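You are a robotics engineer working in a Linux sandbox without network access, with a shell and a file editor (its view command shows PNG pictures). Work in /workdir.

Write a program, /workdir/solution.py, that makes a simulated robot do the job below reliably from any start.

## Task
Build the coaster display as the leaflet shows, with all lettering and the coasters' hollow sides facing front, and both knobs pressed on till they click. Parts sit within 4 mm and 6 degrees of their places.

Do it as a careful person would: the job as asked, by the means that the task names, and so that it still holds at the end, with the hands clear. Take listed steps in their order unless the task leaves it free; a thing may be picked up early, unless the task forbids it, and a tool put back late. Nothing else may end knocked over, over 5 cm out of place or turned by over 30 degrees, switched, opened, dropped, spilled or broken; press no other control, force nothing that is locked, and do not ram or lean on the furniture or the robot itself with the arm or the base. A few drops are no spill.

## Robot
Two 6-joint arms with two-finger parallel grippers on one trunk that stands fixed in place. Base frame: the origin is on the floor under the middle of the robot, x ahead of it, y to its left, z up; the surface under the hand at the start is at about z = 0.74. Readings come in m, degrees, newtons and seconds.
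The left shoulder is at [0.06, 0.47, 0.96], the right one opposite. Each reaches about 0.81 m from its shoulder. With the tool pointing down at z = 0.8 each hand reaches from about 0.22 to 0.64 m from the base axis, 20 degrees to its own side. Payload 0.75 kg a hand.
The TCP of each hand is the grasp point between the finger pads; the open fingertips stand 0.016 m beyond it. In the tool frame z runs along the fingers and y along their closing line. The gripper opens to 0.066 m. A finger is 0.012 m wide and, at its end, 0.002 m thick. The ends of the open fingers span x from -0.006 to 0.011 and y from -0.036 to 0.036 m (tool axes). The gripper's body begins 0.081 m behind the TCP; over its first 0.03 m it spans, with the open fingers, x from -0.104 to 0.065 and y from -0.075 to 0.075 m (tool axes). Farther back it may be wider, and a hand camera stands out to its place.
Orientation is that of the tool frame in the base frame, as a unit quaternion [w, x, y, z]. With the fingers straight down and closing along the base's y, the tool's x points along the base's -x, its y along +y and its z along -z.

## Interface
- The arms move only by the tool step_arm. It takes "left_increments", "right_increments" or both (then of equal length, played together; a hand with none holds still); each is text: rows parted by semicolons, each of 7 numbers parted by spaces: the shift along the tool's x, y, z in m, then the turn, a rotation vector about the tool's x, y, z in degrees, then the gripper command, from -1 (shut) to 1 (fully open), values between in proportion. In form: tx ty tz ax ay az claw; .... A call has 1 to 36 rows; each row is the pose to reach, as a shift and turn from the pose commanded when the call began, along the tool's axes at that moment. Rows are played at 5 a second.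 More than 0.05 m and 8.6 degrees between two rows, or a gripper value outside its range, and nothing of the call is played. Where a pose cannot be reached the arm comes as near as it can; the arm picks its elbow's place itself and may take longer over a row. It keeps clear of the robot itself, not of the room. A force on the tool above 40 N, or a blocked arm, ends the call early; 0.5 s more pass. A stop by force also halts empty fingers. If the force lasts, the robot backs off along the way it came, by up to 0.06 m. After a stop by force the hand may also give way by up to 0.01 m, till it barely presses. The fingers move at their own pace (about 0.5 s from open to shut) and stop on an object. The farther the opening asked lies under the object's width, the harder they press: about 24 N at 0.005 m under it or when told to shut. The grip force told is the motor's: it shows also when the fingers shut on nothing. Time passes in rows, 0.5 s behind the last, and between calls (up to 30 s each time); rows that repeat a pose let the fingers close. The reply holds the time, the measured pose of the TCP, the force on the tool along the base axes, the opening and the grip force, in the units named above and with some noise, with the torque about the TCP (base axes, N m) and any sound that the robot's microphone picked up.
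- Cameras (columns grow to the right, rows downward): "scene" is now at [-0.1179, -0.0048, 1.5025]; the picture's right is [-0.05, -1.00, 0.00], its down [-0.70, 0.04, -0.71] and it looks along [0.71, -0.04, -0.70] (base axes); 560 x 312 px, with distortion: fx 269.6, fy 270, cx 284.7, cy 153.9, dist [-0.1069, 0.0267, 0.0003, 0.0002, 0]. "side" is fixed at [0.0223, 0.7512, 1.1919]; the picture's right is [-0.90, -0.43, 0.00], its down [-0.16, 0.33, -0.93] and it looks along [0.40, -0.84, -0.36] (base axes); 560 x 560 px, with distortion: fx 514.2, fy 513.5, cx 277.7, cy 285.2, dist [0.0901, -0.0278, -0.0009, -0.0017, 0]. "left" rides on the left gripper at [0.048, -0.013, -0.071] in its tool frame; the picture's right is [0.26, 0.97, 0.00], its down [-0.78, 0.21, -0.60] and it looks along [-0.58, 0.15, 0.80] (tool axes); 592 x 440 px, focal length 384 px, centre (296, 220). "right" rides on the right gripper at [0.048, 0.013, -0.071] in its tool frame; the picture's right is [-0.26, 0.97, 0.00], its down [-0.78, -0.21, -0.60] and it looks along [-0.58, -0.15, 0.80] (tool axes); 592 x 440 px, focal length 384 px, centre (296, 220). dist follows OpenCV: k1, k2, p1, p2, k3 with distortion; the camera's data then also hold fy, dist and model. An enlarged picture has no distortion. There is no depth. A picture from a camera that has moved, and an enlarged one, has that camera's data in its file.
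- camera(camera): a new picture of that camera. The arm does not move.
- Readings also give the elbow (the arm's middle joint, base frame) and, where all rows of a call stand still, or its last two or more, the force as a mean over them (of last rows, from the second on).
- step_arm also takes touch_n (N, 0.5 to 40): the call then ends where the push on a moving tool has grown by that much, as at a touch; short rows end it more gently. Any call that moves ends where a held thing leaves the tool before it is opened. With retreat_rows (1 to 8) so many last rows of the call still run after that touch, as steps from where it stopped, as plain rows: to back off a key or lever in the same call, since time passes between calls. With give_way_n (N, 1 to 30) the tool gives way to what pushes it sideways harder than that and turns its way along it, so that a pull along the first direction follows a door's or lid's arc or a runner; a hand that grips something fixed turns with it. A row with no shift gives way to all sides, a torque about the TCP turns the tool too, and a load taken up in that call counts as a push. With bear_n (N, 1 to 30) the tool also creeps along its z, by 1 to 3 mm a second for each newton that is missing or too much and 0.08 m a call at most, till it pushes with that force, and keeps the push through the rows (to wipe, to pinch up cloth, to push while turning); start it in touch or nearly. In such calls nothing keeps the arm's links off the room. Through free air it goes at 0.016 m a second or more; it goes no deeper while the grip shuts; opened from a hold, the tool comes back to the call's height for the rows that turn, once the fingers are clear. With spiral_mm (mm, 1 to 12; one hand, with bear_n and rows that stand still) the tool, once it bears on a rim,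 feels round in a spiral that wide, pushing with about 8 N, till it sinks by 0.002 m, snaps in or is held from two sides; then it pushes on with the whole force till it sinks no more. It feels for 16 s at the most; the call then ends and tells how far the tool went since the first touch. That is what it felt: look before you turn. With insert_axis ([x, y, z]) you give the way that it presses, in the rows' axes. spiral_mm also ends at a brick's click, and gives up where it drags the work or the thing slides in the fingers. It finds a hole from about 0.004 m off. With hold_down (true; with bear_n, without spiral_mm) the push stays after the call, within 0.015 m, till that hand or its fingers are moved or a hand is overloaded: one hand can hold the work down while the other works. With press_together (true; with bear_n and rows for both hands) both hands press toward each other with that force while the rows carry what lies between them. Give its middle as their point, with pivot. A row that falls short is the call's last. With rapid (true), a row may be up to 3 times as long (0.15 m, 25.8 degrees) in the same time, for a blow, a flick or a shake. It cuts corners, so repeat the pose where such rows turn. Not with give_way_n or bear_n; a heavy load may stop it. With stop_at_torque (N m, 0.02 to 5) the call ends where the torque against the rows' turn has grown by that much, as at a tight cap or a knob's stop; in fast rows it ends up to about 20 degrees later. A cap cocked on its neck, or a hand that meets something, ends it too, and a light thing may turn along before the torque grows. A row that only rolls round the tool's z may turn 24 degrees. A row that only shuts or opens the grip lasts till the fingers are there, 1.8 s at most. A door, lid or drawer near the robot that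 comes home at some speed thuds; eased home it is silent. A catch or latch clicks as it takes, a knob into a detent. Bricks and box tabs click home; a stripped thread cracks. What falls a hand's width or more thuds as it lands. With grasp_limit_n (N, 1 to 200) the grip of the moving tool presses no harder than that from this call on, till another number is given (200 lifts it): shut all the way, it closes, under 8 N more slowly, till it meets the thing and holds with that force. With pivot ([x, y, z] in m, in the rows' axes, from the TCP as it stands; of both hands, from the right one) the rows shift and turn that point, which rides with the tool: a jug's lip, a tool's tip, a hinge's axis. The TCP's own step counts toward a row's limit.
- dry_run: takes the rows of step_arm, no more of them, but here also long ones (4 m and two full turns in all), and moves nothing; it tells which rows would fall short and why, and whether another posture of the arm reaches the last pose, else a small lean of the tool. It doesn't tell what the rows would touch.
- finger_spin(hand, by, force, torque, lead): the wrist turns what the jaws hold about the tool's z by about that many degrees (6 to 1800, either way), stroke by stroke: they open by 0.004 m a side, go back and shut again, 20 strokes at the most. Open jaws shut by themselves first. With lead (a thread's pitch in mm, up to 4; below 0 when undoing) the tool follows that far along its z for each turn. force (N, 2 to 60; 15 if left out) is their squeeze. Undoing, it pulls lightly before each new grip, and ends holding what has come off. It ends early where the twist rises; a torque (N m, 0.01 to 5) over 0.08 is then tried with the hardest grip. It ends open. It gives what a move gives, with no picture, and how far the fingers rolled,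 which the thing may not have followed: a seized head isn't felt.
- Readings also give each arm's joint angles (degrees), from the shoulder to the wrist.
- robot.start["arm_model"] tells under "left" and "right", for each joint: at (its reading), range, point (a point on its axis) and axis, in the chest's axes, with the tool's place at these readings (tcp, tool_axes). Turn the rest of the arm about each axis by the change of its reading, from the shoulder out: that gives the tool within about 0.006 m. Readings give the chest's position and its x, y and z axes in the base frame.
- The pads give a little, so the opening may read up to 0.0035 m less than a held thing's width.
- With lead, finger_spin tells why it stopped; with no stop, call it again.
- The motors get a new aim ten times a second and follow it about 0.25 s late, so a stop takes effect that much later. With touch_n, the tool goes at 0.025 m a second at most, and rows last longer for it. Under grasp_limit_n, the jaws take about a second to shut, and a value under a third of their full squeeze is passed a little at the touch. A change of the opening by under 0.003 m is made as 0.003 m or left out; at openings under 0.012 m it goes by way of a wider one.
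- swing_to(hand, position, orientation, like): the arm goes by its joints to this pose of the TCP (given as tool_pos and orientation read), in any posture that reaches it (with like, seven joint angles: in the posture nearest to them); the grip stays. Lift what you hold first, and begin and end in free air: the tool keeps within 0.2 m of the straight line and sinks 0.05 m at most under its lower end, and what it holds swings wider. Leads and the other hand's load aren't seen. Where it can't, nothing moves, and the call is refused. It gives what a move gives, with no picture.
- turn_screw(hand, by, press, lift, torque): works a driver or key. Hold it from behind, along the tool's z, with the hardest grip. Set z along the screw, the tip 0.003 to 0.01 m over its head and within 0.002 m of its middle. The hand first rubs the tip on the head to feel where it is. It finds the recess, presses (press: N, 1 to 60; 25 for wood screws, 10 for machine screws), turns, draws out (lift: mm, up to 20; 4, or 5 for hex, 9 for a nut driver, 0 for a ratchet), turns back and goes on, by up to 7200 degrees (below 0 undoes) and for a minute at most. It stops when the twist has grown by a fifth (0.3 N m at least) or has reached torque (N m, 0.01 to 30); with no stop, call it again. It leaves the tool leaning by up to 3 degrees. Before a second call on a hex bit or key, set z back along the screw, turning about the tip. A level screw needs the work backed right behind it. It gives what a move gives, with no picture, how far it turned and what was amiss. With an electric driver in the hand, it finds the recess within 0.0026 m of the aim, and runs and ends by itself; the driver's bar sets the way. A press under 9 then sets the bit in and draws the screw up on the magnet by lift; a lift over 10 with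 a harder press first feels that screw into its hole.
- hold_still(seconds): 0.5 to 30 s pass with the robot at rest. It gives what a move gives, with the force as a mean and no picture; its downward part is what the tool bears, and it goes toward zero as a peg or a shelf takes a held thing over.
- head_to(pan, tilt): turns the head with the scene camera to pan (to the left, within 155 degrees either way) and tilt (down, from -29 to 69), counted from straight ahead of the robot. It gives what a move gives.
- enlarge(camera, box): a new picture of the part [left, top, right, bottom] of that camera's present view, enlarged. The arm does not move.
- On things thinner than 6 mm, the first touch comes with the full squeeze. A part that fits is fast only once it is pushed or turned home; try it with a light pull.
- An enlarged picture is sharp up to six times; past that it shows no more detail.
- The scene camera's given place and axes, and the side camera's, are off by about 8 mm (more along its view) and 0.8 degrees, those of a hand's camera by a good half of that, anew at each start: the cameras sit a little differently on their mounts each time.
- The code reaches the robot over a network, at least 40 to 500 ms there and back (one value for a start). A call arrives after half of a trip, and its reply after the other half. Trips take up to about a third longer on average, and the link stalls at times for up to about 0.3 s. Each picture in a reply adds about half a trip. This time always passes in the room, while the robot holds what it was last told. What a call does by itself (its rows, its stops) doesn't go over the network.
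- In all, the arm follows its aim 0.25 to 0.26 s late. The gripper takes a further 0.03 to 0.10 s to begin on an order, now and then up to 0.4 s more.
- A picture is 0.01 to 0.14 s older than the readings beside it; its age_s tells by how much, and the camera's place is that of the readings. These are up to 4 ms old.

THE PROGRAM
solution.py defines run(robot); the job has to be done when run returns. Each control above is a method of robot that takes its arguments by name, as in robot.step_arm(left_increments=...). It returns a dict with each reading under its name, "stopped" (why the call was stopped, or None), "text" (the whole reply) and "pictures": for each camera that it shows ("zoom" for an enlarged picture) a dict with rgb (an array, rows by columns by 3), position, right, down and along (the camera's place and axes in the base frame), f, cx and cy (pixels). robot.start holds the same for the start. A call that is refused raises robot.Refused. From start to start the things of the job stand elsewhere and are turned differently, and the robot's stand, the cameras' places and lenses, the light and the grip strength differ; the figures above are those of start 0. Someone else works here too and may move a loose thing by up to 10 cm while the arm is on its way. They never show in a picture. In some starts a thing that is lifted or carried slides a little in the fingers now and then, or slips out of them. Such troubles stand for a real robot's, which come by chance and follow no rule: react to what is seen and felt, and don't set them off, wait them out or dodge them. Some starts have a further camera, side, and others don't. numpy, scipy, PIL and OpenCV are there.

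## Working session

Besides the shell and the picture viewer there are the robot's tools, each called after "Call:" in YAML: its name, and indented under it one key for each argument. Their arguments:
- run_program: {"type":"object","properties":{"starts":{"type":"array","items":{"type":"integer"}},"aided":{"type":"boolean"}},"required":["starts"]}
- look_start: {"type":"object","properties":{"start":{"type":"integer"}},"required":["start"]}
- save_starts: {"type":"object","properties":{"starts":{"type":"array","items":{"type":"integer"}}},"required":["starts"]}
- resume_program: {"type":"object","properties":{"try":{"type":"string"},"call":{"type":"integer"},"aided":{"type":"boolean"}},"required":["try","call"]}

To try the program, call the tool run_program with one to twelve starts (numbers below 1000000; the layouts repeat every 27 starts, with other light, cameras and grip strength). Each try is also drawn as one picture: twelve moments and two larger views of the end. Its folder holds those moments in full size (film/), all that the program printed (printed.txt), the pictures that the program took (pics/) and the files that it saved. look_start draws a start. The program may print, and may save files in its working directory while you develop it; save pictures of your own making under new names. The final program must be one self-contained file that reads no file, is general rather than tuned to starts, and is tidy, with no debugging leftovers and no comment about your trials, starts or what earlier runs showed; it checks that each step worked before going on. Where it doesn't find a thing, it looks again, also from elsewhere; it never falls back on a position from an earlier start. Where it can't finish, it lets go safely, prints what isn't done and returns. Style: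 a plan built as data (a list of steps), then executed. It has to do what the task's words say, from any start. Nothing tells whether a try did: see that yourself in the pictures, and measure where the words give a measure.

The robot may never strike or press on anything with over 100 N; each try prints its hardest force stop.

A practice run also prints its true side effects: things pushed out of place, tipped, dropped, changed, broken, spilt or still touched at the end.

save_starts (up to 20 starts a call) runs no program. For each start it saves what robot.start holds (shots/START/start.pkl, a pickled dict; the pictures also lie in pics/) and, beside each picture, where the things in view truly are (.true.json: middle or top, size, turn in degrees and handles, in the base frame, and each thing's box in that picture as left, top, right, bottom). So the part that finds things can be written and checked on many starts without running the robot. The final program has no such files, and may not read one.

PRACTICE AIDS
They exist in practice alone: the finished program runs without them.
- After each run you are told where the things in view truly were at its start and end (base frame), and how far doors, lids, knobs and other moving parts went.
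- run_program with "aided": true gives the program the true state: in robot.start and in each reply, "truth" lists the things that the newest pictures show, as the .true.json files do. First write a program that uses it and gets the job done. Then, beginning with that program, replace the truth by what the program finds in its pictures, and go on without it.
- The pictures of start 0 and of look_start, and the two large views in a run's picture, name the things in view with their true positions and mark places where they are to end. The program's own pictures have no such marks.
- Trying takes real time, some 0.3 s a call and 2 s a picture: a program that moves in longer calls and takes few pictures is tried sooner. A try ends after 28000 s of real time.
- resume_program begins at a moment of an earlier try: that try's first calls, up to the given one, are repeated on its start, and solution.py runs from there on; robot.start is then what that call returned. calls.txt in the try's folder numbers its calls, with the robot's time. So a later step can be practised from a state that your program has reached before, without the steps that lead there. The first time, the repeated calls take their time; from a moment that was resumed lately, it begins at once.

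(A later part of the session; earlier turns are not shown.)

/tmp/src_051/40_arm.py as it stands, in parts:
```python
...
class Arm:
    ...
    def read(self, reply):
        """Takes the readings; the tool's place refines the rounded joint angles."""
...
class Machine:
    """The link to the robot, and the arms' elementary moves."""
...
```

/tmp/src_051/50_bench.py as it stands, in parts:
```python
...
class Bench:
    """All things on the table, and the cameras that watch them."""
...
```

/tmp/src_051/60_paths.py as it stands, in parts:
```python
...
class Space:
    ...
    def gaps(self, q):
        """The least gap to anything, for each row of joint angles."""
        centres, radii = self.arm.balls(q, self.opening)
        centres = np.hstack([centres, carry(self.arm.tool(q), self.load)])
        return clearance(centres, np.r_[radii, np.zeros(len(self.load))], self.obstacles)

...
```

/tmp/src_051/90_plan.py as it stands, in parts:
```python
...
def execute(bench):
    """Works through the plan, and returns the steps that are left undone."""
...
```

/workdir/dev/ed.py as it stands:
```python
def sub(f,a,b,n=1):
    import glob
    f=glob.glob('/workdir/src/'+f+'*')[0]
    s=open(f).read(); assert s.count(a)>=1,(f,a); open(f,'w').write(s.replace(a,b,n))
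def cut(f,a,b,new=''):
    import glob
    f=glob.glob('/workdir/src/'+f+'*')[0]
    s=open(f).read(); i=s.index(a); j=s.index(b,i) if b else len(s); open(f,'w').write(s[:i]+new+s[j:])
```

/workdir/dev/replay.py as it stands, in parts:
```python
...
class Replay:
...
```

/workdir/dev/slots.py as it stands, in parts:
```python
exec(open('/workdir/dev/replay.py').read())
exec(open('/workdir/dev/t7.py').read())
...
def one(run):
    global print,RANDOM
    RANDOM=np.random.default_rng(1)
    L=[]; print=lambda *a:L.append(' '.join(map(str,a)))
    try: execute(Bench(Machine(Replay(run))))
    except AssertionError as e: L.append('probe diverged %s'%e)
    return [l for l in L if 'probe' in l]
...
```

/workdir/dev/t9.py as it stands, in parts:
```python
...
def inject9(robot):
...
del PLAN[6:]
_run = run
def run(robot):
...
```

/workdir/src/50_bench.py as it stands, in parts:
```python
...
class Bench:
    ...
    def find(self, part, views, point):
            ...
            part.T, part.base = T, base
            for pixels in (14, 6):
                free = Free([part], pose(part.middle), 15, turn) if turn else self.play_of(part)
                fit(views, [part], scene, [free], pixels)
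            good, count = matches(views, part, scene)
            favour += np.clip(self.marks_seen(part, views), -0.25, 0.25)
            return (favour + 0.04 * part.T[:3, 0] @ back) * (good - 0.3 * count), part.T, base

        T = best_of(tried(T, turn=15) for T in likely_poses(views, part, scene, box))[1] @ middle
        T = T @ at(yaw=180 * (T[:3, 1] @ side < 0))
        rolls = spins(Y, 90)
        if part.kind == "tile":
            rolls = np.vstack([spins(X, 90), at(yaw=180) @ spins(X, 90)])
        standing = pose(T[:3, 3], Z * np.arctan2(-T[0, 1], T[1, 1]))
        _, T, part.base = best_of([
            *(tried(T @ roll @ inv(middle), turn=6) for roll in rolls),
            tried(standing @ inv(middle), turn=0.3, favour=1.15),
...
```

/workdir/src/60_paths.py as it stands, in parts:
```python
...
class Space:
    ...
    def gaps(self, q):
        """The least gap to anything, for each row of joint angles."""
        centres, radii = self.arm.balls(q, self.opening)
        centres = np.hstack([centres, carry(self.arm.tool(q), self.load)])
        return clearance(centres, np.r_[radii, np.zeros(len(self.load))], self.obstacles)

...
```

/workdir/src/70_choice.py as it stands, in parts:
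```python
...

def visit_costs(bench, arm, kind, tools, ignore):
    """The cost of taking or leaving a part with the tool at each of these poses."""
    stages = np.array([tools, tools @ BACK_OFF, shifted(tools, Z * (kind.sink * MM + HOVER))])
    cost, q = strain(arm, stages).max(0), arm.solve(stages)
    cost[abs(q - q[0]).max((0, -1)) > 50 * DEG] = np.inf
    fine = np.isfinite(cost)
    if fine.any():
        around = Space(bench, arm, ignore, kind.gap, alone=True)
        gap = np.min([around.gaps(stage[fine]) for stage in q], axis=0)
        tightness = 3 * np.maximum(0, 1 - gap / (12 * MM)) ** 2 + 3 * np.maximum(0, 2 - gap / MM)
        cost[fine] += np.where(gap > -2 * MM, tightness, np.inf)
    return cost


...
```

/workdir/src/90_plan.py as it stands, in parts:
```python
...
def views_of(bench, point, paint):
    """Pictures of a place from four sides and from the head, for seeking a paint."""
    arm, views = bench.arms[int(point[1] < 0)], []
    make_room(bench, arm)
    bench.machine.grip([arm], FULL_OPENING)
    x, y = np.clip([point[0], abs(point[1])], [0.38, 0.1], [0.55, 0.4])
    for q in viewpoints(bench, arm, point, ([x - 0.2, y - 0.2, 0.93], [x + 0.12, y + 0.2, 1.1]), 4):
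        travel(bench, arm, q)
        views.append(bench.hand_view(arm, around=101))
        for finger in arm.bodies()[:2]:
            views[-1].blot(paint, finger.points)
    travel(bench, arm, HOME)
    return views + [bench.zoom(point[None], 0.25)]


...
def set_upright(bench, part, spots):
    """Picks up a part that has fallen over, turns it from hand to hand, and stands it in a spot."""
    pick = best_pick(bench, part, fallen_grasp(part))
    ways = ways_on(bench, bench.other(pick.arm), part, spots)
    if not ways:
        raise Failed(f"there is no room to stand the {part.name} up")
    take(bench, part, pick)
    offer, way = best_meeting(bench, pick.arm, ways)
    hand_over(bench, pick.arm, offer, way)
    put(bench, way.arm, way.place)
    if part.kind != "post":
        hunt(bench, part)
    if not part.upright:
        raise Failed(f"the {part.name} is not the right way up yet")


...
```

Call:
run_program:
  starts: [400,401,402,403,404,405,406,407,408,409]
  aided: true

```text
start 400: the program ran to its end; ended at 598 s after 260 calls; force stops 0; side effects: none; picture: runs/053_start400/film.png
truly, at the start (base frame, m): terrazzo display plinth middle [0.555, -0.078, 0.777], turned -92.0 degrees; slotted oak riser middle [0.43, -0.073, 0.771], turned -92.0 degrees; purple display coaster middle [0.43, -0.393, 0.8], turned -92.0 degrees; blue display coaster middle [0.593, -0.383, 0.8], turned -92.0 degrees; green display coaster middle [0.322, -0.389, 0.8], turned -92.0 degrees; yellow display coaster middle [0.485, -0.379, 0.8], turned -92.0 degrees; orange display coaster middle [0.377, -0.375, 0.8], turned -92.0 degrees; red display coaster middle [0.538, -0.397, 0.8], turned -92.0 degrees; sign post middle [0.598,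 0.261, 0.852], turned -92.0 degrees; sign post middle [0.595, 0.191, 0.852], turned -92.0 degrees; header sign middle [0.343, 0.004, 0.769], turned -105.0 degrees; black price tile middle [0.417, 0.233, 0.774], turned -92.0 degrees; white price tile middle [0.357, 0.235, 0.774], turned -92.0 degrees; post knob middle [0.482, 0.37, 0.753], turned -60.0 degrees; post knob middle [0.489, 0.168, 0.762], turned 67.0 degrees; coaster display work board middle [0.47, -0.074, 0.753], turned -92.0 degrees
truly, at the end (base frame, m): terrazzo display plinth middle [0.555, -0.078, 0.777], turned -92.0 degrees; slotted oak riser middle [0.46, -0.519, 0.763], turned -2.0 degrees; purple display coaster middle [0.43, -0.393, 0.8], turned -92.0 degrees; blue display coaster middle [0.597, -0.384, 0.8], turned -92.0 degrees; green display coaster middle [0.322, -0.389, 0.8], turned -92.0 degrees; yellow display coaster middle [0.485, -0.379, 0.8], turned -92.0 degrees; orange display coaster middle [0.377, -0.375, 0.8], turned -92.0 degrees; red display coaster middle [0.539, -0.397, 0.8], turned -92.0 degrees; sign post middle [0.598, 0.261, 0.852], turned -92.0 degrees; sign post middle [0.595, 0.191, 0.852], turned -92.0 degrees; header sign middle [0.305, 0.022, 0.763], turned -108.0 degrees; black price tile middle [0.417, 0.233, 0.774], turned -92.0 degrees; white price tile middle [0.357, 0.236, 0.774], turned -92.0 degrees; post knob middle [0.482, 0.37, 0.753], turned -60.0 degrees; post knob middle [0.489, 0.168, 0.762], turned 67.0 degrees
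Trouble: TEST riser 13. 95 | Trouble: TEST sign 4. 186 | Trouble: there is no room to stand the sign up. 216 | Trouble: there is no room to stand the sign up. 231 | Trouble: there is no room to stand the sign up. 246 | UNDONE set_aside ('sign', 'knob 1', 'knob 2')

start 401: the program ran to its end; ended at 1013 s after 488 calls; force stops 0; side effects: none; picture: runs/053_start401/film.png
truly, at the start (base frame, m): terrazzo display plinth middle [0.491, -0.026, 0.777], turned -90.0 degrees; slotted oak riser middle [0.366, -0.025, 0.771], turned -90.0 degrees; purple display coaster middle [0.377, -0.345, 0.8], turned -90.0 degrees; blue display coaster middle [0.539, -0.33, 0.8], turned -90.0 degrees; green display coaster middle [0.269, -0.344, 0.8], turned -90.0 degrees; yellow display coaster middle [0.431, -0.329, 0.8], turned -90.0 degrees; orange display coaster middle [0.323, -0.328, 0.8], turned -90.0 degrees; red display coaster middle [0.485, -0.346, 0.8], turned -90.0 degrees; sign post middle [0.524, 0.314, 0.852], turned -90.0 degrees; sign post middle [0.524, 0.244, 0.852], turned -90.0 degrees; header sign middle [0.285, -0.011, 0.769], turned 80.0 degrees; black price tile middle [0.344, 0.28, 0.774], turned -90.0 degrees; white price tile middle [0.284, 0.281, 0.774], turned -90.0 degrees; post knob middle [0.427, 0.297, 0.762], turned 93.0 degrees; post knob middle [0.414, 0.237, 0.762], turned 17.0 degrees; coaster display work board middle [0.406, -0.025, 0.753], turned -90.0 degrees
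truly, at the end (base frame, m): terrazzo display plinth middle [0.373, -0.018, 0.777], turned -85.0 degrees; slotted oak riser middle [0.41, -0.016, 0.813], turned -85.0 degrees; purple display coaster middle [0.376, -0.345, 0.8], turned -91.0 degrees; blue display coaster middle [0.538, -0.33, 0.8], turned -91.0 degrees; green display coaster middle [0.268, -0.344, 0.8], turned -91.0 degrees; yellow display coaster middle [0.43, -0.329, 0.8], turned -91.0 degrees; orange display coaster middle [0.322, -0.328, 0.8], turned -91.0 degrees; red display coaster middle [0.484, -0.346, 0.8], turned -91.0 degrees; sign post middle [0.523, 0.314, 0.852], turned -90.0 degrees; sign post middle [0.523, 0.244, 0.852], turned -90.0 degrees; header sign middle [0.419, 0.419, 0.76], turned 180.0 degrees; black price tile middle [0.344, 0.281, 0.774], turned -90.0 degrees; white price tile middle [0.283, 0.281, 0.774], turned -90.0 degrees; post knob middle [0.426, 0.297, 0.762], turned 93.0 degrees; post knob middle [0.413, 0.237, 0.762], turned 17.0 degrees; coaster display work board middle [0.406, -0.025, 0.753], turned -90.0 degrees
Trouble: TEST riser 5. 93 | Trouble: TEST sign 9. 185 | Trouble: TEST riser 10. 341 | BUILT

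start 402: the program ran to its end; ended at 1179 s after 549 calls; force stops 0; side effects: none; picture: runs/053_start402/film.png
truly, at the start (base frame, m): terrazzo display plinth middle [0.59, -0.04, 0.777], turned -90.0 degrees; slotted oak riser middle [0.465, -0.039, 0.771], turned -90.0 degrees; purple display coaster middle [0.475, -0.359, 0.8], turned -90.0 degrees; blue display coaster middle [0.638, -0.345, 0.8], turned -90.0 degrees; green display coaster middle [0.367, -0.358, 0.8], turned -90.0 degrees; yellow display coaster middle [0.53, -0.344, 0.8], turned -90.0 degrees; orange display coaster middle [0.422, -0.343, 0.8], turned -90.0 degrees; red display coaster middle [0.583, -0.36, 0.8], turned -90.0 degrees; sign post middle [0.623, 0.3, 0.852], turned -90.0 degrees; sign post middle [0.622, 0.23, 0.852], turned -90.0 degrees; header sign middle [0.379, -0.02, 0.769], turned 85.0 degrees; black price tile middle [0.442, 0.266, 0.774], turned -90.0 degrees; white price tile middle [0.382, 0.267, 0.774], turned -90.0 degrees; post knob middle [0.526, 0.35, 0.762], turned -42.0 degrees; post knob middle [0.518, 0.196, 0.762], turned -46.0 degrees; coaster display work board middle [0.505, -0.039, 0.753], turned -90.0 degrees
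truly, at the end (base frame, m): terrazzo display plinth middle [0.412, -0.006, 0.777], turned -90.0 degrees; slotted oak riser middle [0.449, -0.006, 0.813], turned 90.0 degrees; purple display coaster middle [0.474, -0.359, 0.8], turned -90.0 degrees; blue display coaster middle [0.64, -0.344, 0.8], turned -90.0 degrees; green display coaster middle [0.366, -0.358, 0.8], turned -91.0 degrees; yellow display coaster middle [0.528, -0.343, 0.8], turned -90.0 degrees; orange display coaster middle [0.42, -0.343, 0.8], turned -91.0 degrees; red display coaster middle [0.583, -0.366, 0.8], turned -90.0 degrees; sign post middle [0.621, 0.3, 0.852], turned -90.0 degrees; sign post middle [0.621, 0.23, 0.852], turned -90.0 degrees; header sign middle [0.518, 0.406, 0.76], turned 180.0 degrees; black price tile middle [0.441, 0.266, 0.774], turned -90.0 degrees; white price tile middle [0.381, 0.267, 0.774], turned -90.0 degrees; post knob middle [0.525, 0.351, 0.762], turned -42.0 degrees; post knob middle [0.505, 0.292, 0.762], turned -106.0 degrees; coaster display work board middle [0.504, -0.039, 0.753], turned -90.0 degrees
Trouble: the riser is not where it was. 75 | Trouble: TEST riser 14. 115 | Trouble: TEST sign 13. 240 | Trouble: TEST riser 9. 476 | BUILT

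start 403: the program did not end by itself; ended at 386 s after 208 calls; force stops 0; side effects: cd riser is still touched; picture: runs/053_start403/film.png
truly, at the start (base frame, m): terrazzo display plinth middle [0.497, 0.002, 0.777], turned -90.0 degrees; slotted oak riser middle [0.39, 0.045, 0.771], turned 87.0 degrees; purple display coaster middle [0.386, -0.319, 0.8], turned -90.0 degrees; blue display coaster middle [0.548, -0.302, 0.8], turned -90.0 degrees; green display coaster middle [0.278, -0.319, 0.8], turned -90.0 degrees; yellow display coaster middle [0.44, -0.303, 0.8], turned -90.0 degrees; orange display coaster middle [0.332, -0.303, 0.8], turned -90.0 degrees; red display coaster middle [0.494, -0.319, 0.8], turned -90.0 degrees; sign post middle [0.526, 0.342, 0.852], turned -90.0 degrees; sign post middle [0.526, 0.272, 0.852], turned -90.0 degrees; header sign middle [0.314, 0.011, 0.769], turned -89.0 degrees; black price tile middle [0.346, 0.306, 0.774], turned -90.0 degrees; white price tile middle [0.286, 0.306, 0.774], turned -90.0 degrees; post knob middle [0.437, 0.391, 0.762], turned 31.0 degrees; post knob middle [0.436, 0.271, 0.762], turned -90.0 degrees; coaster display work board middle [0.412, 0.001, 0.753], turned -90.0 degrees
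truly, at the end (base frame, m): terrazzo display plinth middle [0.497, 0.002, 0.777], turned -90.0 degrees; slotted oak riser middle [0.39, -0.08, 0.781], turned 84.0 degrees; purple display coaster middle [0.386, -0.319, 0.8], turned -90.0 degrees; blue display coaster middle [0.548, -0.302, 0.8], turned -90.0 degrees; green display coaster middle [0.278, -0.319, 0.8], turned -90.0 degrees; yellow display coaster middle [0.44, -0.303, 0.8], turned -90.0 degrees; orange display coaster middle [0.332, -0.303, 0.8], turned -90.0 degrees; red display coaster middle [0.494, -0.319, 0.8], turned -90.0 degrees; sign post middle [0.526, 0.342, 0.852], turned -90.0 degrees; sign post middle [0.526, 0.272, 0.852], turned -90.0 degrees; header sign middle [0.314, 0.011, 0.769], turned -89.0 degrees; black price tile middle [0.346, 0.306, 0.774], turned -90.0 degrees; white price tile middle [0.286, 0.306, 0.774], turned -90.0 degrees; post knob middle [0.437, 0.391, 0.762], turned 31.0 degrees; post knob middle [0.436, 0.271, 0.762], turned -90.0 degrees; coaster display work board middle [0.412, 0.001, 0.753], turned -90.0 degrees

start 404: the program ran to its end; ended at 835 s after 417 calls; force stops 0; side effects: none; picture: runs/053_start404/film.png
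truly, at the start (base frame, m): terrazzo display plinth middle [0.574, -0.046, 0.777], turned 88.0 degrees; slotted oak riser middle [0.462, -0.131, 0.771], turned 93.0 degrees; purple display coaster middle [0.488, -0.376, 0.8], turned -89.0 degrees; blue display coaster middle [0.65, -0.356, 0.8], turned -89.0 degrees; green display coaster middle [0.38, -0.379, 0.8], turned -89.0 degrees; yellow display coaster middle [0.542, -0.359, 0.8], turned -89.0 degrees; orange display coaster middle [0.434, -0.361, 0.8], turned -89.0 degrees; red display coaster middle [0.596, -0.373, 0.8], turned -89.0 degrees; sign post middle [0.614, 0.288, 0.852], turned -89.0 degrees; sign post middle [0.615, 0.218, 0.852], turned -89.0 degrees; header sign middle [0.387, -0.058, 0.769], turned -89.0 degrees; black price tile middle [0.434, 0.248, 0.774], turned -89.0 degrees; white price tile middle [0.374, 0.247, 0.774], turned -89.0 degrees; post knob middle [0.531, 0.332, 0.762], turned 139.0 degrees; post knob middle [0.533, 0.225, 0.762], turned -35.0 degrees; coaster display work board middle [0.507, -0.055, 0.753], turned -89.0 degrees
truly, at the end (base frame, m): terrazzo display plinth middle [0.411, -0.025, 0.777], turned 92.0 degrees; slotted oak riser middle [0.374, -0.026, 0.813], turned -88.0 degrees; purple display coaster middle [0.487, -0.376, 0.8], turned -89.0 degrees; blue display coaster middle [0.649, -0.356, 0.8], turned -89.0 degrees; green display coaster middle [0.379, -0.378, 0.8], turned -89.0 degrees; yellow display coaster middle [0.541, -0.364, 0.8], turned -89.0 degrees; orange display coaster middle [0.433, -0.361, 0.8], turned -89.0 degrees; red display coaster middle [0.595, -0.373, 0.8], turned -89.0 degrees; sign post middle [0.612, 0.288,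 0.852], turned -89.0 degrees; sign post middle [0.614, 0.218, 0.852], turned -89.0 degrees; header sign middle [0.545, 0.45, 0.76], turned 1.0 degrees; black price tile middle [0.433, 0.248, 0.774], turned -89.0 degrees; white price tile middle [0.373, 0.247, 0.774], turned -89.0 degrees; post knob middle [0.53, 0.333, 0.762], turned 139.0 degrees; post knob middle [0.532, 0.226, 0.762], turned -35.0 degrees; coaster display work board middle [0.506, -0.055, 0.753], turned -89.0 degrees
Trouble: TEST riser 10. 91 | Trouble: TEST sign 9. 181 | Trouble: TEST riser 6. 342 | BUILT

start 405: the program ran to its end; ended at 788 s after 426 calls; force stops 0; side effects: none; picture: runs/053_start405/film.png
truly, at the start (base frame, m): terrazzo display plinth middle [0.497, -0.013, 0.777], turned -91.0 degrees; slotted oak riser middle [0.377, -0.092, 0.771], turned 85.0 degrees; purple display coaster middle [0.379, -0.332, 0.8], turned -91.0 degrees; blue display coaster middle [0.542, -0.318, 0.8], turned -91.0 degrees; green display coaster middle [0.271, -0.33, 0.8], turned -91.0 degrees; yellow display coaster middle [0.434, -0.316, 0.8], turned -91.0 degrees; orange display coaster middle [0.326, -0.315, 0.8], turned -91.0 degrees; red display coaster middle [0.487, -0.333, 0.8], turned -91.0 degrees; sign post middle [0.532, 0.326, 0.852], turned -91.0 degrees; sign post middle [0.531, 0.256, 0.852], turned -91.0 degrees; header sign middle [0.292, -0.01, 0.769], turned -91.0 degrees; black price tile middle [0.352, 0.294, 0.774], turned -91.0 degrees; white price tile middle [0.292, 0.295, 0.774], turned -91.0 degrees; post knob middle [0.427, 0.332, 0.762], turned -123.0 degrees; post knob middle [0.441, 0.258, 0.762], turned -91.0 degrees; coaster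 display work board middle [0.412, -0.012, 0.753], turned -91.0 degrees
truly, at the end (base frame, m): terrazzo display plinth middle [0.369, -0.002, 0.777], turned -88.0 degrees; slotted oak riser middle [0.406, 0.0, 0.813], turned 92.0 degrees; purple display coaster middle [0.379, -0.331, 0.8], turned -91.0 degrees; blue display coaster middle [0.541, -0.318, 0.8], turned -91.0 degrees; green display coaster middle [0.271, -0.33, 0.8], turned -91.0 degrees; yellow display coaster middle [0.437, -0.317, 0.8], turned -91.0 degrees; orange display coaster middle [0.325, -0.315, 0.8], turned -91.0 degrees; red display coaster middle [0.487, -0.333, 0.8], turned -91.0 degrees; sign post middle [0.531, 0.326, 0.852], turned -91.0 degrees; sign post middle [0.53, 0.256, 0.852], turned -91.0 degrees; header sign middle [0.429, 0.433, 0.76], turned 179.0 degrees; black price tile middle [0.351, 0.294, 0.774], turned -91.0 degrees; white price tile middle [0.291, 0.295, 0.774], turned -91.0 degrees; post knob middle [0.427, 0.332, 0.762], turned -123.0 degrees; post knob middle [0.44, 0.258, 0.762], turned -91.0 degrees; coaster display work board middle [0.411, -0.012, 0.753], turned -91.0 degrees
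Trouble: TEST riser 7. 105 | Trouble: TEST sign 1. 196 | Trouble: TEST riser 2. 353 | BUILT

start 406: the program ran to its end; ended at 1203 s after 526 calls; force stops 0; side effects: none; picture: runs/053_start406/film.png
truly, at the start (base frame, m): terrazzo display plinth middle [0.557, -0.004, 0.777], turned -90.0 degrees; slotted oak riser middle [0.432, -0.005, 0.771], turned -90.0 degrees; purple display coaster middle [0.446, -0.325, 0.8], turned -90.0 degrees; blue display coaster middle [0.608, -0.308, 0.8], turned -90.0 degrees; green display coaster middle [0.338, -0.325, 0.8], turned -90.0 degrees; yellow display coaster middle [0.5, -0.308, 0.8], turned -90.0 degrees; orange display coaster middle [0.392, -0.309, 0.8], turned -90.0 degrees; red display coaster middle [0.554, -0.324, 0.8], turned -90.0 degrees; sign post middle [0.585, 0.336, 0.852], turned -90.0 degrees; sign post middle [0.586, 0.266, 0.852], turned -90.0 degrees; header sign middle [0.352, -0.005, 0.769], turned -90.0 degrees; black price tile middle [0.405, 0.3, 0.774], turned -90.0 degrees; white price tile middle [0.345, 0.3, 0.774], turned -90.0 degrees; post knob middle [0.478, 0.376, 0.762], turned -154.0 degrees; post knob middle [0.496, 0.245, 0.762], turned 140.0 degrees; coaster display work board middle [0.472, -0.004, 0.753], turned -90.0 degrees
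truly, at the end (base frame, m): terrazzo display plinth middle [0.379, 0.001, 0.777], turned -88.0 degrees; slotted oak riser middle [0.416, 0.002, 0.813], turned 92.0 degrees; purple display coaster middle [0.445, -0.325, 0.8], turned -90.0 degrees; blue display coaster middle [0.607, -0.308, 0.8], turned -90.0 degrees; green display coaster middle [0.337, -0.325, 0.8], turned -90.0 degrees; yellow display coaster middle [0.499, -0.308, 0.8], turned -90.0 degrees; orange display coaster middle [0.391, -0.309, 0.8], turned -90.0 degrees; red display coaster middle [0.553, -0.324, 0.8], turned -90.0 degrees; sign post middle [0.584, 0.336, 0.852], turned -90.0 degrees; sign post middle [0.584, 0.266, 0.852], turned -90.0 degrees; header sign middle [0.486, -0.513, 0.76], turned -1.0 degrees; black price tile middle [0.404, 0.3, 0.774], turned -90.0 degrees; white price tile middle [0.344, 0.3, 0.774], turned -90.0 degrees; post knob middle [0.477, 0.376, 0.762], turned -154.0 degrees; post knob middle [0.495, 0.245, 0.762], turned 140.0 degrees; coaster display work board middle [0.471, -0.004, 0.753], turned -90.0 degrees
Trouble: TEST riser 5. 95 | Trouble: TEST sign 12. 187 | Trouble: TEST riser 9. 381 | BUILT

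start 407: the program did not end by itself; ended at 478 s after 232 calls; force stops 0; side effects: cd sign is still touched; picture: runs/053_start407/film.png
truly, at the start (base frame, m): terrazzo display plinth middle [0.501, 0.001, 0.777], turned -89.0 degrees; slotted oak riser middle [0.376, -0.001, 0.771], turned -89.0 degrees; purple display coaster middle [0.394, -0.321, 0.8], turned -89.0 degrees; blue display coaster middle [0.556, -0.302, 0.8], turned -89.0 degrees; green display coaster middle [0.286, -0.323, 0.8], turned -89.0 degrees; yellow display coaster middle [0.448, -0.304, 0.8], turned -89.0 degrees; orange display coaster middle [0.34, -0.306, 0.8], turned -89.0 degrees; red display coaster middle [0.502, -0.319, 0.8], turned -89.0 degrees; sign post middle [0.525, 0.342, 0.852], turned -89.0 degrees; sign post middle [0.526, 0.272, 0.852], turned -89.0 degrees; header sign middle [0.296, -0.002, 0.769], turned -89.0 degrees; black price tile middle [0.346, 0.303, 0.774], turned -89.0 degrees; white price tile middle [0.286, 0.302, 0.774], turned -89.0 degrees; post knob middle [0.435, 0.34, 0.762], turned -89.0 degrees; post knob middle [0.418, 0.241, 0.762], turned -166.0 degrees; coaster display work board middle [0.416, 0.0, 0.753], turned -89.0 degrees
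truly, at the end (base frame, m): terrazzo display plinth middle [0.501, 0.001, 0.777], turned -89.0 degrees; slotted oak riser middle [0.433, -0.446, 0.763], turned 1.0 degrees; purple display coaster middle [0.394, -0.321, 0.8], turned -89.0 degrees; blue display coaster middle [0.556, -0.302, 0.8], turned -89.0 degrees; green display coaster middle [0.286, -0.323, 0.8], turned -89.0 degrees; yellow display coaster middle [0.448, -0.304, 0.8], turned -89.0 degrees; orange display coaster middle [0.34, -0.306, 0.8], turned -89.0 degrees; red display coaster middle [0.502, -0.319, 0.8], turned -89.0 degrees; sign post middle [0.525, 0.342, 0.852], turned -89.0 degrees; sign post middle [0.526, 0.272, 0.852], turned -89.0 degrees; header sign middle [0.497, 0.187, 0.819], turned -71.0 degrees; black price tile middle [0.346, 0.303, 0.774], turned -89.0 degrees; white price tile middle [0.286, 0.302, 0.774], turned -89.0 degrees; post knob middle [0.398, 0.312, 0.762], turned -110.0 degrees; post knob middle [0.418, 0.241, 0.762], turned -166.0 degrees; coaster display work board middle [0.416, 0.0, 0.753], turned -89.0 degrees

start 408: the program did not end by itself; ended at 275 s after 141 calls; force stops 0; side effects: cd riser is still touched; picture: runs/053_start408/film.png
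truly, at the start (base frame, m): terrazzo display plinth middle [0.546, 0.003, 0.777], turned -89.0 degrees; slotted oak riser middle [0.421, 0.001, 0.771], turned -89.0 degrees; purple display coaster middle [0.44, -0.319, 0.8], turned -89.0 degrees; blue display coaster middle [0.601, -0.3, 0.8], turned -89.0 degrees; green display coaster middle [0.332, -0.321, 0.8], turned -89.0 degrees; yellow display coaster middle [0.493, -0.302, 0.8], turned -89.0 degrees; orange display coaster middle [0.385, -0.304, 0.8], turned -89.0 degrees; red display coaster middle [0.548, -0.317, 0.8], turned -89.0 degrees; sign post middle [0.57, 0.344, 0.852], turned -89.0 degrees; sign post middle [0.571, 0.274, 0.852], turned -89.0 degrees; header sign middle [0.341, -0.001, 0.769], turned -89.0 degrees; black price tile middle [0.39, 0.305, 0.774], turned -89.0 degrees; white price tile middle [0.33, 0.304, 0.774], turned -89.0 degrees; post knob middle [0.481, 0.317, 0.762], turned 106.0 degrees; post knob middle [0.481, 0.272, 0.762], turned -89.0 degrees; coaster display work board middle [0.461, 0.002, 0.753], turned -89.0 degrees
truly, at the end (base frame, m): terrazzo display plinth middle [0.546, 0.003, 0.777], turned -89.0 degrees; slotted oak riser middle [0.412, -0.093, 0.78], turned -81.0 degrees; purple display coaster middle [0.44, -0.319, 0.8], turned -89.0 degrees; blue display coaster middle [0.601, -0.3, 0.8], turned -89.0 degrees; green display coaster middle [0.332, -0.321, 0.8], turned -89.0 degrees; yellow display coaster middle [0.493, -0.302, 0.8], turned -89.0 degrees; orange display coaster middle [0.385, -0.304, 0.8], turned -89.0 degrees; red display coaster middle [0.548, -0.317, 0.8], turned -89.0 degrees; sign post middle [0.57, 0.344, 0.852], turned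 -89.0 degrees; sign post middle [0.571, 0.274, 0.852], turned -89.0 degrees; header sign middle [0.341, -0.001, 0.769], turned -89.0 degrees; black price tile middle [0.39, 0.305, 0.774], turned -89.0 degrees; white price tile middle [0.33, 0.304, 0.774], turned -89.0 degrees; post knob middle [0.481, 0.317, 0.762], turned 106.0 degrees; post knob middle [0.481, 0.272, 0.762], turned -89.0 degrees; coaster display work board middle [0.461, 0.002, 0.753], turned -89.0 degrees

start 409: the program ran to its end; ended at 879 s after 424 calls; force stops 0; side effects: none; picture: runs/053_start409/film.png
truly, at the start (base frame, m): terrazzo display plinth middle [0.587, -0.003, 0.777], turned -88.0 degrees; slotted oak riser middle [0.462, -0.007, 0.771], turned -88.0 degrees; purple display coaster middle [0.484, -0.326, 0.8], turned -88.0 degrees; blue display coaster middle [0.646, -0.306, 0.8], turned -88.0 degrees; green display coaster middle [0.376, -0.329, 0.8], turned -88.0 degrees; yellow display coaster middle [0.538, -0.309, 0.8], turned -88.0 degrees; orange display coaster middle [0.43, -0.312, 0.8], turned -88.0 degrees; red display coaster middle [0.592, -0.323, 0.8], turned -88.0 degrees; sign post middle [0.608, 0.338, 0.852], turned -88.0 degrees; sign post middle [0.61, 0.268, 0.852], turned -88.0 degrees; header sign middle [0.382, -0.009, 0.769], turned -88.0 degrees; black price tile middle [0.429, 0.298, 0.774], turned -88.0 degrees; white price tile middle [0.369, 0.296, 0.774], turned -88.0 degrees; post knob middle [0.518, 0.335, 0.762], turned -88.0 degrees; post knob middle [0.521, 0.243, 0.762], turned 167.0 degrees; coaster display work board middle [0.502, -0.005, 0.753], turned -88.0 degrees
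truly, at the end (base frame, m): terrazzo display plinth middle [0.408, -0.005, 0.777], turned -89.0 degrees; slotted oak riser middle [0.445, -0.003, 0.813], turned -89.0 degrees; purple display coaster middle [0.483, -0.326, 0.8], turned -88.0 degrees; blue display coaster middle [0.645, -0.306, 0.8], turned -88.0 degrees; green display coaster middle [0.375, -0.329, 0.8], turned -88.0 degrees; yellow display coaster middle [0.537, -0.309, 0.8], turned -88.0 degrees; orange display coaster middle [0.429, -0.312, 0.8], turned -88.0 degrees; red display coaster middle [0.591, -0.323, 0.8], turned -88.0 degrees; sign post middle [0.606, 0.338, 0.852], turned -88.0 degrees; sign post middle [0.609, 0.268, 0.852], turned -88.0 degrees; header sign middle [0.498, 0.499, 0.76], turned -178.0 degrees; black price tile middle [0.428, 0.298, 0.774], turned -88.0 degrees; white price tile middle [0.368, 0.296, 0.774], turned -88.0 degrees; post knob middle [0.517, 0.335, 0.762], turned -88.0 degrees; post knob middle [0.52, 0.243, 0.762], turned 167.0 degrees; coaster display work board middle [0.501, -0.005, 0.753], turned -88.0 degrees
Trouble: TEST riser 4. 93 | Trouble: TEST sign 13. 185 | Trouble: TEST riser 5. 349 | BUILT
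```

```bash
cd /workdir; for s in 403 407 408; do echo "== $s"; tail -5 runs/053_start$s/printed.txt | cut -c1-200; tail -5 runs/053_start$s/log.txt | cut -c1-140; tail -2 runs/053_start$s/calls.txt; ls -la runs/053_start$s | grep -E "pkl|log"; done; df -h /workdir /tmp | cat; du -sh runs; free -m
```

```text
== 403
Trouble: the right hand did not close on the riser. 161
 > hunt riser t=291 call 178
 > take riser right 4.2 t=341 call 190
   look 3 riser 0.99 part [ 0.4  -0.42 -0.34 -0.02 -0.7   0.01] arm [-0.2   0.89 -0.97]
   look 4 riser 0.95 part [-0.09  0.51  1.2  -0.4  -0.25  0.81] arm [0.49 0.72 0.44]
207 385.1 s camera
208 385.7 s enlarge
-rw-r--r--   1 agent agent      858 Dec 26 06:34 log.txt
-rw-r--r--   1 agent agent 67851854 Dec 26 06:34 rec.pkl
== 407
   follow knob 2 [-36.65 -26.64   0.     0.     0.    -0.  ]
 > hunt sign t=363 call 201
 > take sign left 1.3 t=416 call 214
   look 10 sign 0.98 part [ 0.1   0.02  0.12 -0.06 -0.07  0.03] arm [ 0.8  -1.45  0.  ]
   look 11 sign 0.99 part [-0.98 -0.12 -1.45  0.03  0.36 -0.11] arm [-0.46 -1.06  1.08]
231 477.7 s camera
232 478.3 s enlarge
-rw-r--r--   1 agent agent     1524 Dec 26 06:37 log.txt
-rw-r--r--   1 agent agent 71333257 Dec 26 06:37 rec.pkl
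== 408
Trouble: TEST riser 8. 94
 > hunt riser t=198 call 111
 > take riser right 0.0 t=239 call 123
   look 2 riser 0.94 part [-0.47  0.51 -0.08  0.14  0.29 -0.17] arm [-0.58  0.41 -0.32]
   look 3 riser 0.92 part [ 0.03  0.06  0.57 -0.13 -0.29 -0.29] arm [-0.89  0.31 -0.07]
140 274.5 s camera
141 274.8 s enlarge
-rw-r--r--   1 agent agent      515 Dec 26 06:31 log.txt
-rw-r--r--   1 agent agent 48497035 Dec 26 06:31 rec.pkl
Filesystem      Size  Used Avail Use% Mounted on
/dev/vda        252G   41G   41G  51% /
/dev/vda        252G   41G   41G  51% /
37G	runs
               total        used        free      shared  buff/cache   available
Mem:            3984         424        3135          13         711        3559
Swap:              0           0           0
```

```bash
cd /workdir; sed -n '/^class Shape/,/^class Body/p' src/10_geometry.py; cat > dev/mem.py <<'EOF'
exec(open('/workdir/dev/replay.py').read())
import tracemalloc,resource,builtins
peaks={}
def watch(name,owner=None):
    f=getattr(owner,name) if owner else globals()[name]
    def g(*a,**k):
        top=not stack
        if top: tracemalloc.reset_peak(); base=tracemalloc.get_traced_memory()[0]
        stack.append(name); t=time.process_time()
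        try: return f(*a,**k)
        finally:
            stack.pop()
            if top: peaks[name]=max(peaks.get(name,(0,0)),(round((tracemalloc.get_traced_memory()[1]-base)/1e6),round(time.process_time()-t,1)))
    setattr(owner,name,g) if owner else globals().__setitem__(name,g)
stack=[]
for n in ('best_meeting','likely_poses','viewpoints','sweep','visit_costs','fit'): watch(n)
watch('route',Space)
R=Replay(sys.argv[1])
exec(open('/workdir/dev/t9.py').read().replace('_run = run','')); inject9(R)
tracemalloc.start()
try: execute(Bench(Machine(R)))
except AssertionError as e: print('diverged',e)
print(R.i,len(R.log),peaks,resource.getrusage(0).ru_maxrss/1e3)
EOF
timeout 500 python3 dev/mem.py 053_start408 | tail -3 | cut -c1-400
```

```text
class Shape:
    """Convex solids and flat marks on them, each with the name of its paint."""

    def __init__(self, solids, marks=()):
        self.solids, self.marks = ([points * MM for _, points in some] for some in (solids, marks))
        self.paints = [paint for paint, _ in solids]
        self.points, self.hulls, edges = np.vstack(self.solids), [], []
        for paint, points in solids:
            points = points * MM
            hull = ConvexHull(points)
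            middle = (points.min(0) + points.max(0)) / 2
            planes = np.unique(hull.equations.round(6), axis=0)
            self.hulls.append((planes, middle, norm(points - middle).max()))
            normals = hull.equations[:, :3]
            for face, corners in enumerate(hull.simplices):
                for corner, other in enumerate(hull.neighbors[face]):
                    if paint and other > face and normals[face] @ normals[other] < 0.99999:
                        a, b = points[np.delete(corners, corner)]
                        edges.append((a, b, normals[face], normals[other],
                                      unit(normals[face] + normals[other]), paint, False))
        for paint, points in marks:
            normal = unit(np.cross(points[1] - points[0], points[2] - points[1]))
            for a, b in zip(points * MM, np.roll(points, -1, 0) * MM):
                edges.append((a, b, normal, normal, unit(np.cross(b - a, normal)), paint, True))
        if edges:
            self.a, self.b, self.face, self.other, self.out, self.paint, self.mark = map(
                np.array, zip(*edges))
        self.middle = (self.points.min(0) + self.points.max(0)) / 2
        self.radius = norm(self.points - self.middle).max()


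@dataclass(eq=False)
class Body:
Trouble: list index out of range.
Trouble: list index out of range.
140 140 {'sweep': (63, 0.3), 'fit': (132, 15.9), 'viewpoints': (80, 0.6), 'route': (6, 0.4), 'visit_costs': (3, 0.0), 'likely_poses': (322, 12.1)} 669.192
```

```bash
cd /workdir; python3 - <<'EOF'
s=open('dev/mem.py').read()
s=s.replace("tracemalloc.start()","""_look=Bench.look
def look(*a,**k):
    try: return _look(*a,**k)
    except IndexError: return 1
Bench.look=look
def hand_over(*a): raise AssertionError('at hand over')
_bm=best_meeting
def best_meeting(*a):
    tracemalloc.start(); return _bm(*a)
""")
open('dev/mem.py','w').write(s)
EOF
timeout 500 python3 dev/mem.py 053_start408 | tail -3 | cut -c1-400
```

```text
Trouble: TEST riser 8.
diverged at hand over
140 140 {'sweep': (0, 0.3), 'fit': (0, 6.0), 'viewpoints': (0, 0.6), 'route': (0, 0.3), 'visit_costs': (0, 0), 'likely_poses': (0, 13.5), 'best_meeting': (1332, 8.7)} 1659.088
```

```bash
cd /workdir; dmesg 2>/dev/null | grep -i -E "oom|killed" | tail -3 | cut -c1-200; python3 - <<'EOF'
exec(open('dev/ed.py').read())
sub('60','''        """The least gap to anything, for each row of joint angles."""
''','''        """The least gap to anything, for each row of joint angles; many rows go in batches."""
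        if len(q) > 400:
            return np.concatenate([self.gaps(batch) for batch in np.array_split(q, len(q) // 200)])
''')
EOF
timeout 500 python3 dev/mem.py 053_start408 | tail -1 | cut -c1-400; rm -f runs/0[12]*/rec.pkl runs/03[0-3]*/rec.pkl; du -sh runs; tail -12 runs/053_start400/log.txt | cut -c1-150; cat runs/053_start403/log.txt | cut -c1-130
```

```text
140 140 {'sweep': (0, 0.4), 'fit': (0, 6.5), 'viewpoints': (0, 0.5), 'route': (0, 0.3), 'visit_costs': (0, 0), 'likely_poses': (0, 14.2), 'best_meeting': (30, 10.8)} 651.548
25G	runs
   look 7 riser 1.00 part [ 0.55  1.27 -0.   -0.    0.   -0.15] arm [-0.7  -0.31 -0.09]
 > take sign left 2.3 t=350 call 165
   look 8 sign 0.99 part [ 0.08  0.21  0.    0.   -0.   -0.03] arm [ 0.63 -0.91  0.86]
   look 9 sign 1.00 part [ 0.52 -0.47  0.46 -0.61  0.19  0.52] arm [ 0.32 -0.4   0.1 ]
 > put sign on  t=387 call 184
Trouble: TEST sign 4. 186
 > hunt sign t=410 call 203
Trouble: there is no room to stand the sign up. 216
Trouble: there is no room to stand the sign up. 231
Trouble: there is no room to stand the sign up. 246
UNDONE set_aside ('sign', 'knob 1', 'knob 2')
 cpu 111.21525578100001
 > take riser left 1.8 t=134 call 74
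   look 0 riser 1.00 part [ 0.07  0.28  0.   -0.   -0.   -0.03] arm [-0.25 -0.42 -0.6 ]
   look 1 riser 0.99 part [ 0.19 -0.63  0.1  -0.52  0.06  0.16] arm [-0.43 -0.26  0.08]
 > put riser on  t=172 call 93
Trouble: TEST riser 12. 95
 > hunt riser t=189 call 112
 > take riser right 2.3 t=223 call 124
   follow riser [-0.51 30.5   0.69  0.4  -1.02 -0.4 ]
Trouble: the riser is not where it was. 127
 > take riser right 6.2 t=252 call 146
   look 2 riser 0.98 part [-2.12  1.1  -1.9   1.    0.91 -0.9 ] arm [0.31 0.57 0.02]
Trouble: the right hand did not close on the riser. 161
 > hunt riser t=291 call 178
 > take riser right 4.2 t=341 call 190
   look 3 riser 0.99 part [ 0.4  -0.42 -0.34 -0.02 -0.7   0.01] arm [-0.2   0.89 -0.97]
   look 4 riser 0.95 part [-0.09  0.51  1.2  -0.4  -0.25  0.81] arm [0.49 0.72 0.44]
```

View /workdir/runs/053_start400/film/11_598s.png

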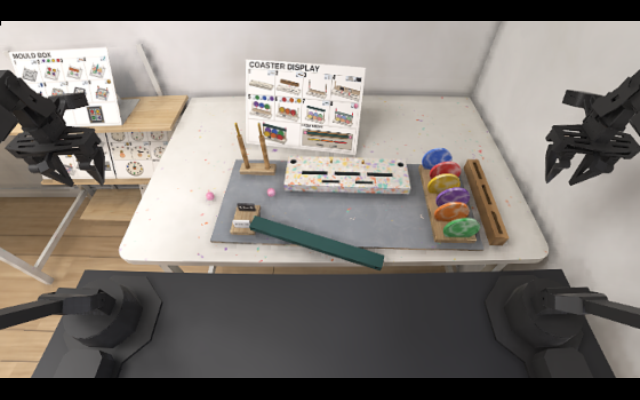

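```bash
cd /workdir && ls && wc -l src/*.py && cat dev/build.sh && ls runs 2>/dev/null | tail -5
```

```text
dev
pics
runs
shots
solution.py
src
start0
   238 src/10_geometry.py
   161 src/20_kit.py
   312 src/30_vision.py
   322 src/40_arm.py
   422 src/50_bench.py
   162 src/60_paths.py
   148 src/70_choice.py
   336 src/80_skills.py
   257 src/90_plan.py
  2358 total
#!/bin/bash
cd /workdir
cat src/*.py > solution.py
for f in "$@"; do cat dev/$f.py >> solution.py; done
python -m py_compile solution.py && wc -l solution.py; rm -rf __pycache__
053_start405
053_start406
053_start407
053_start408
053_start409
```

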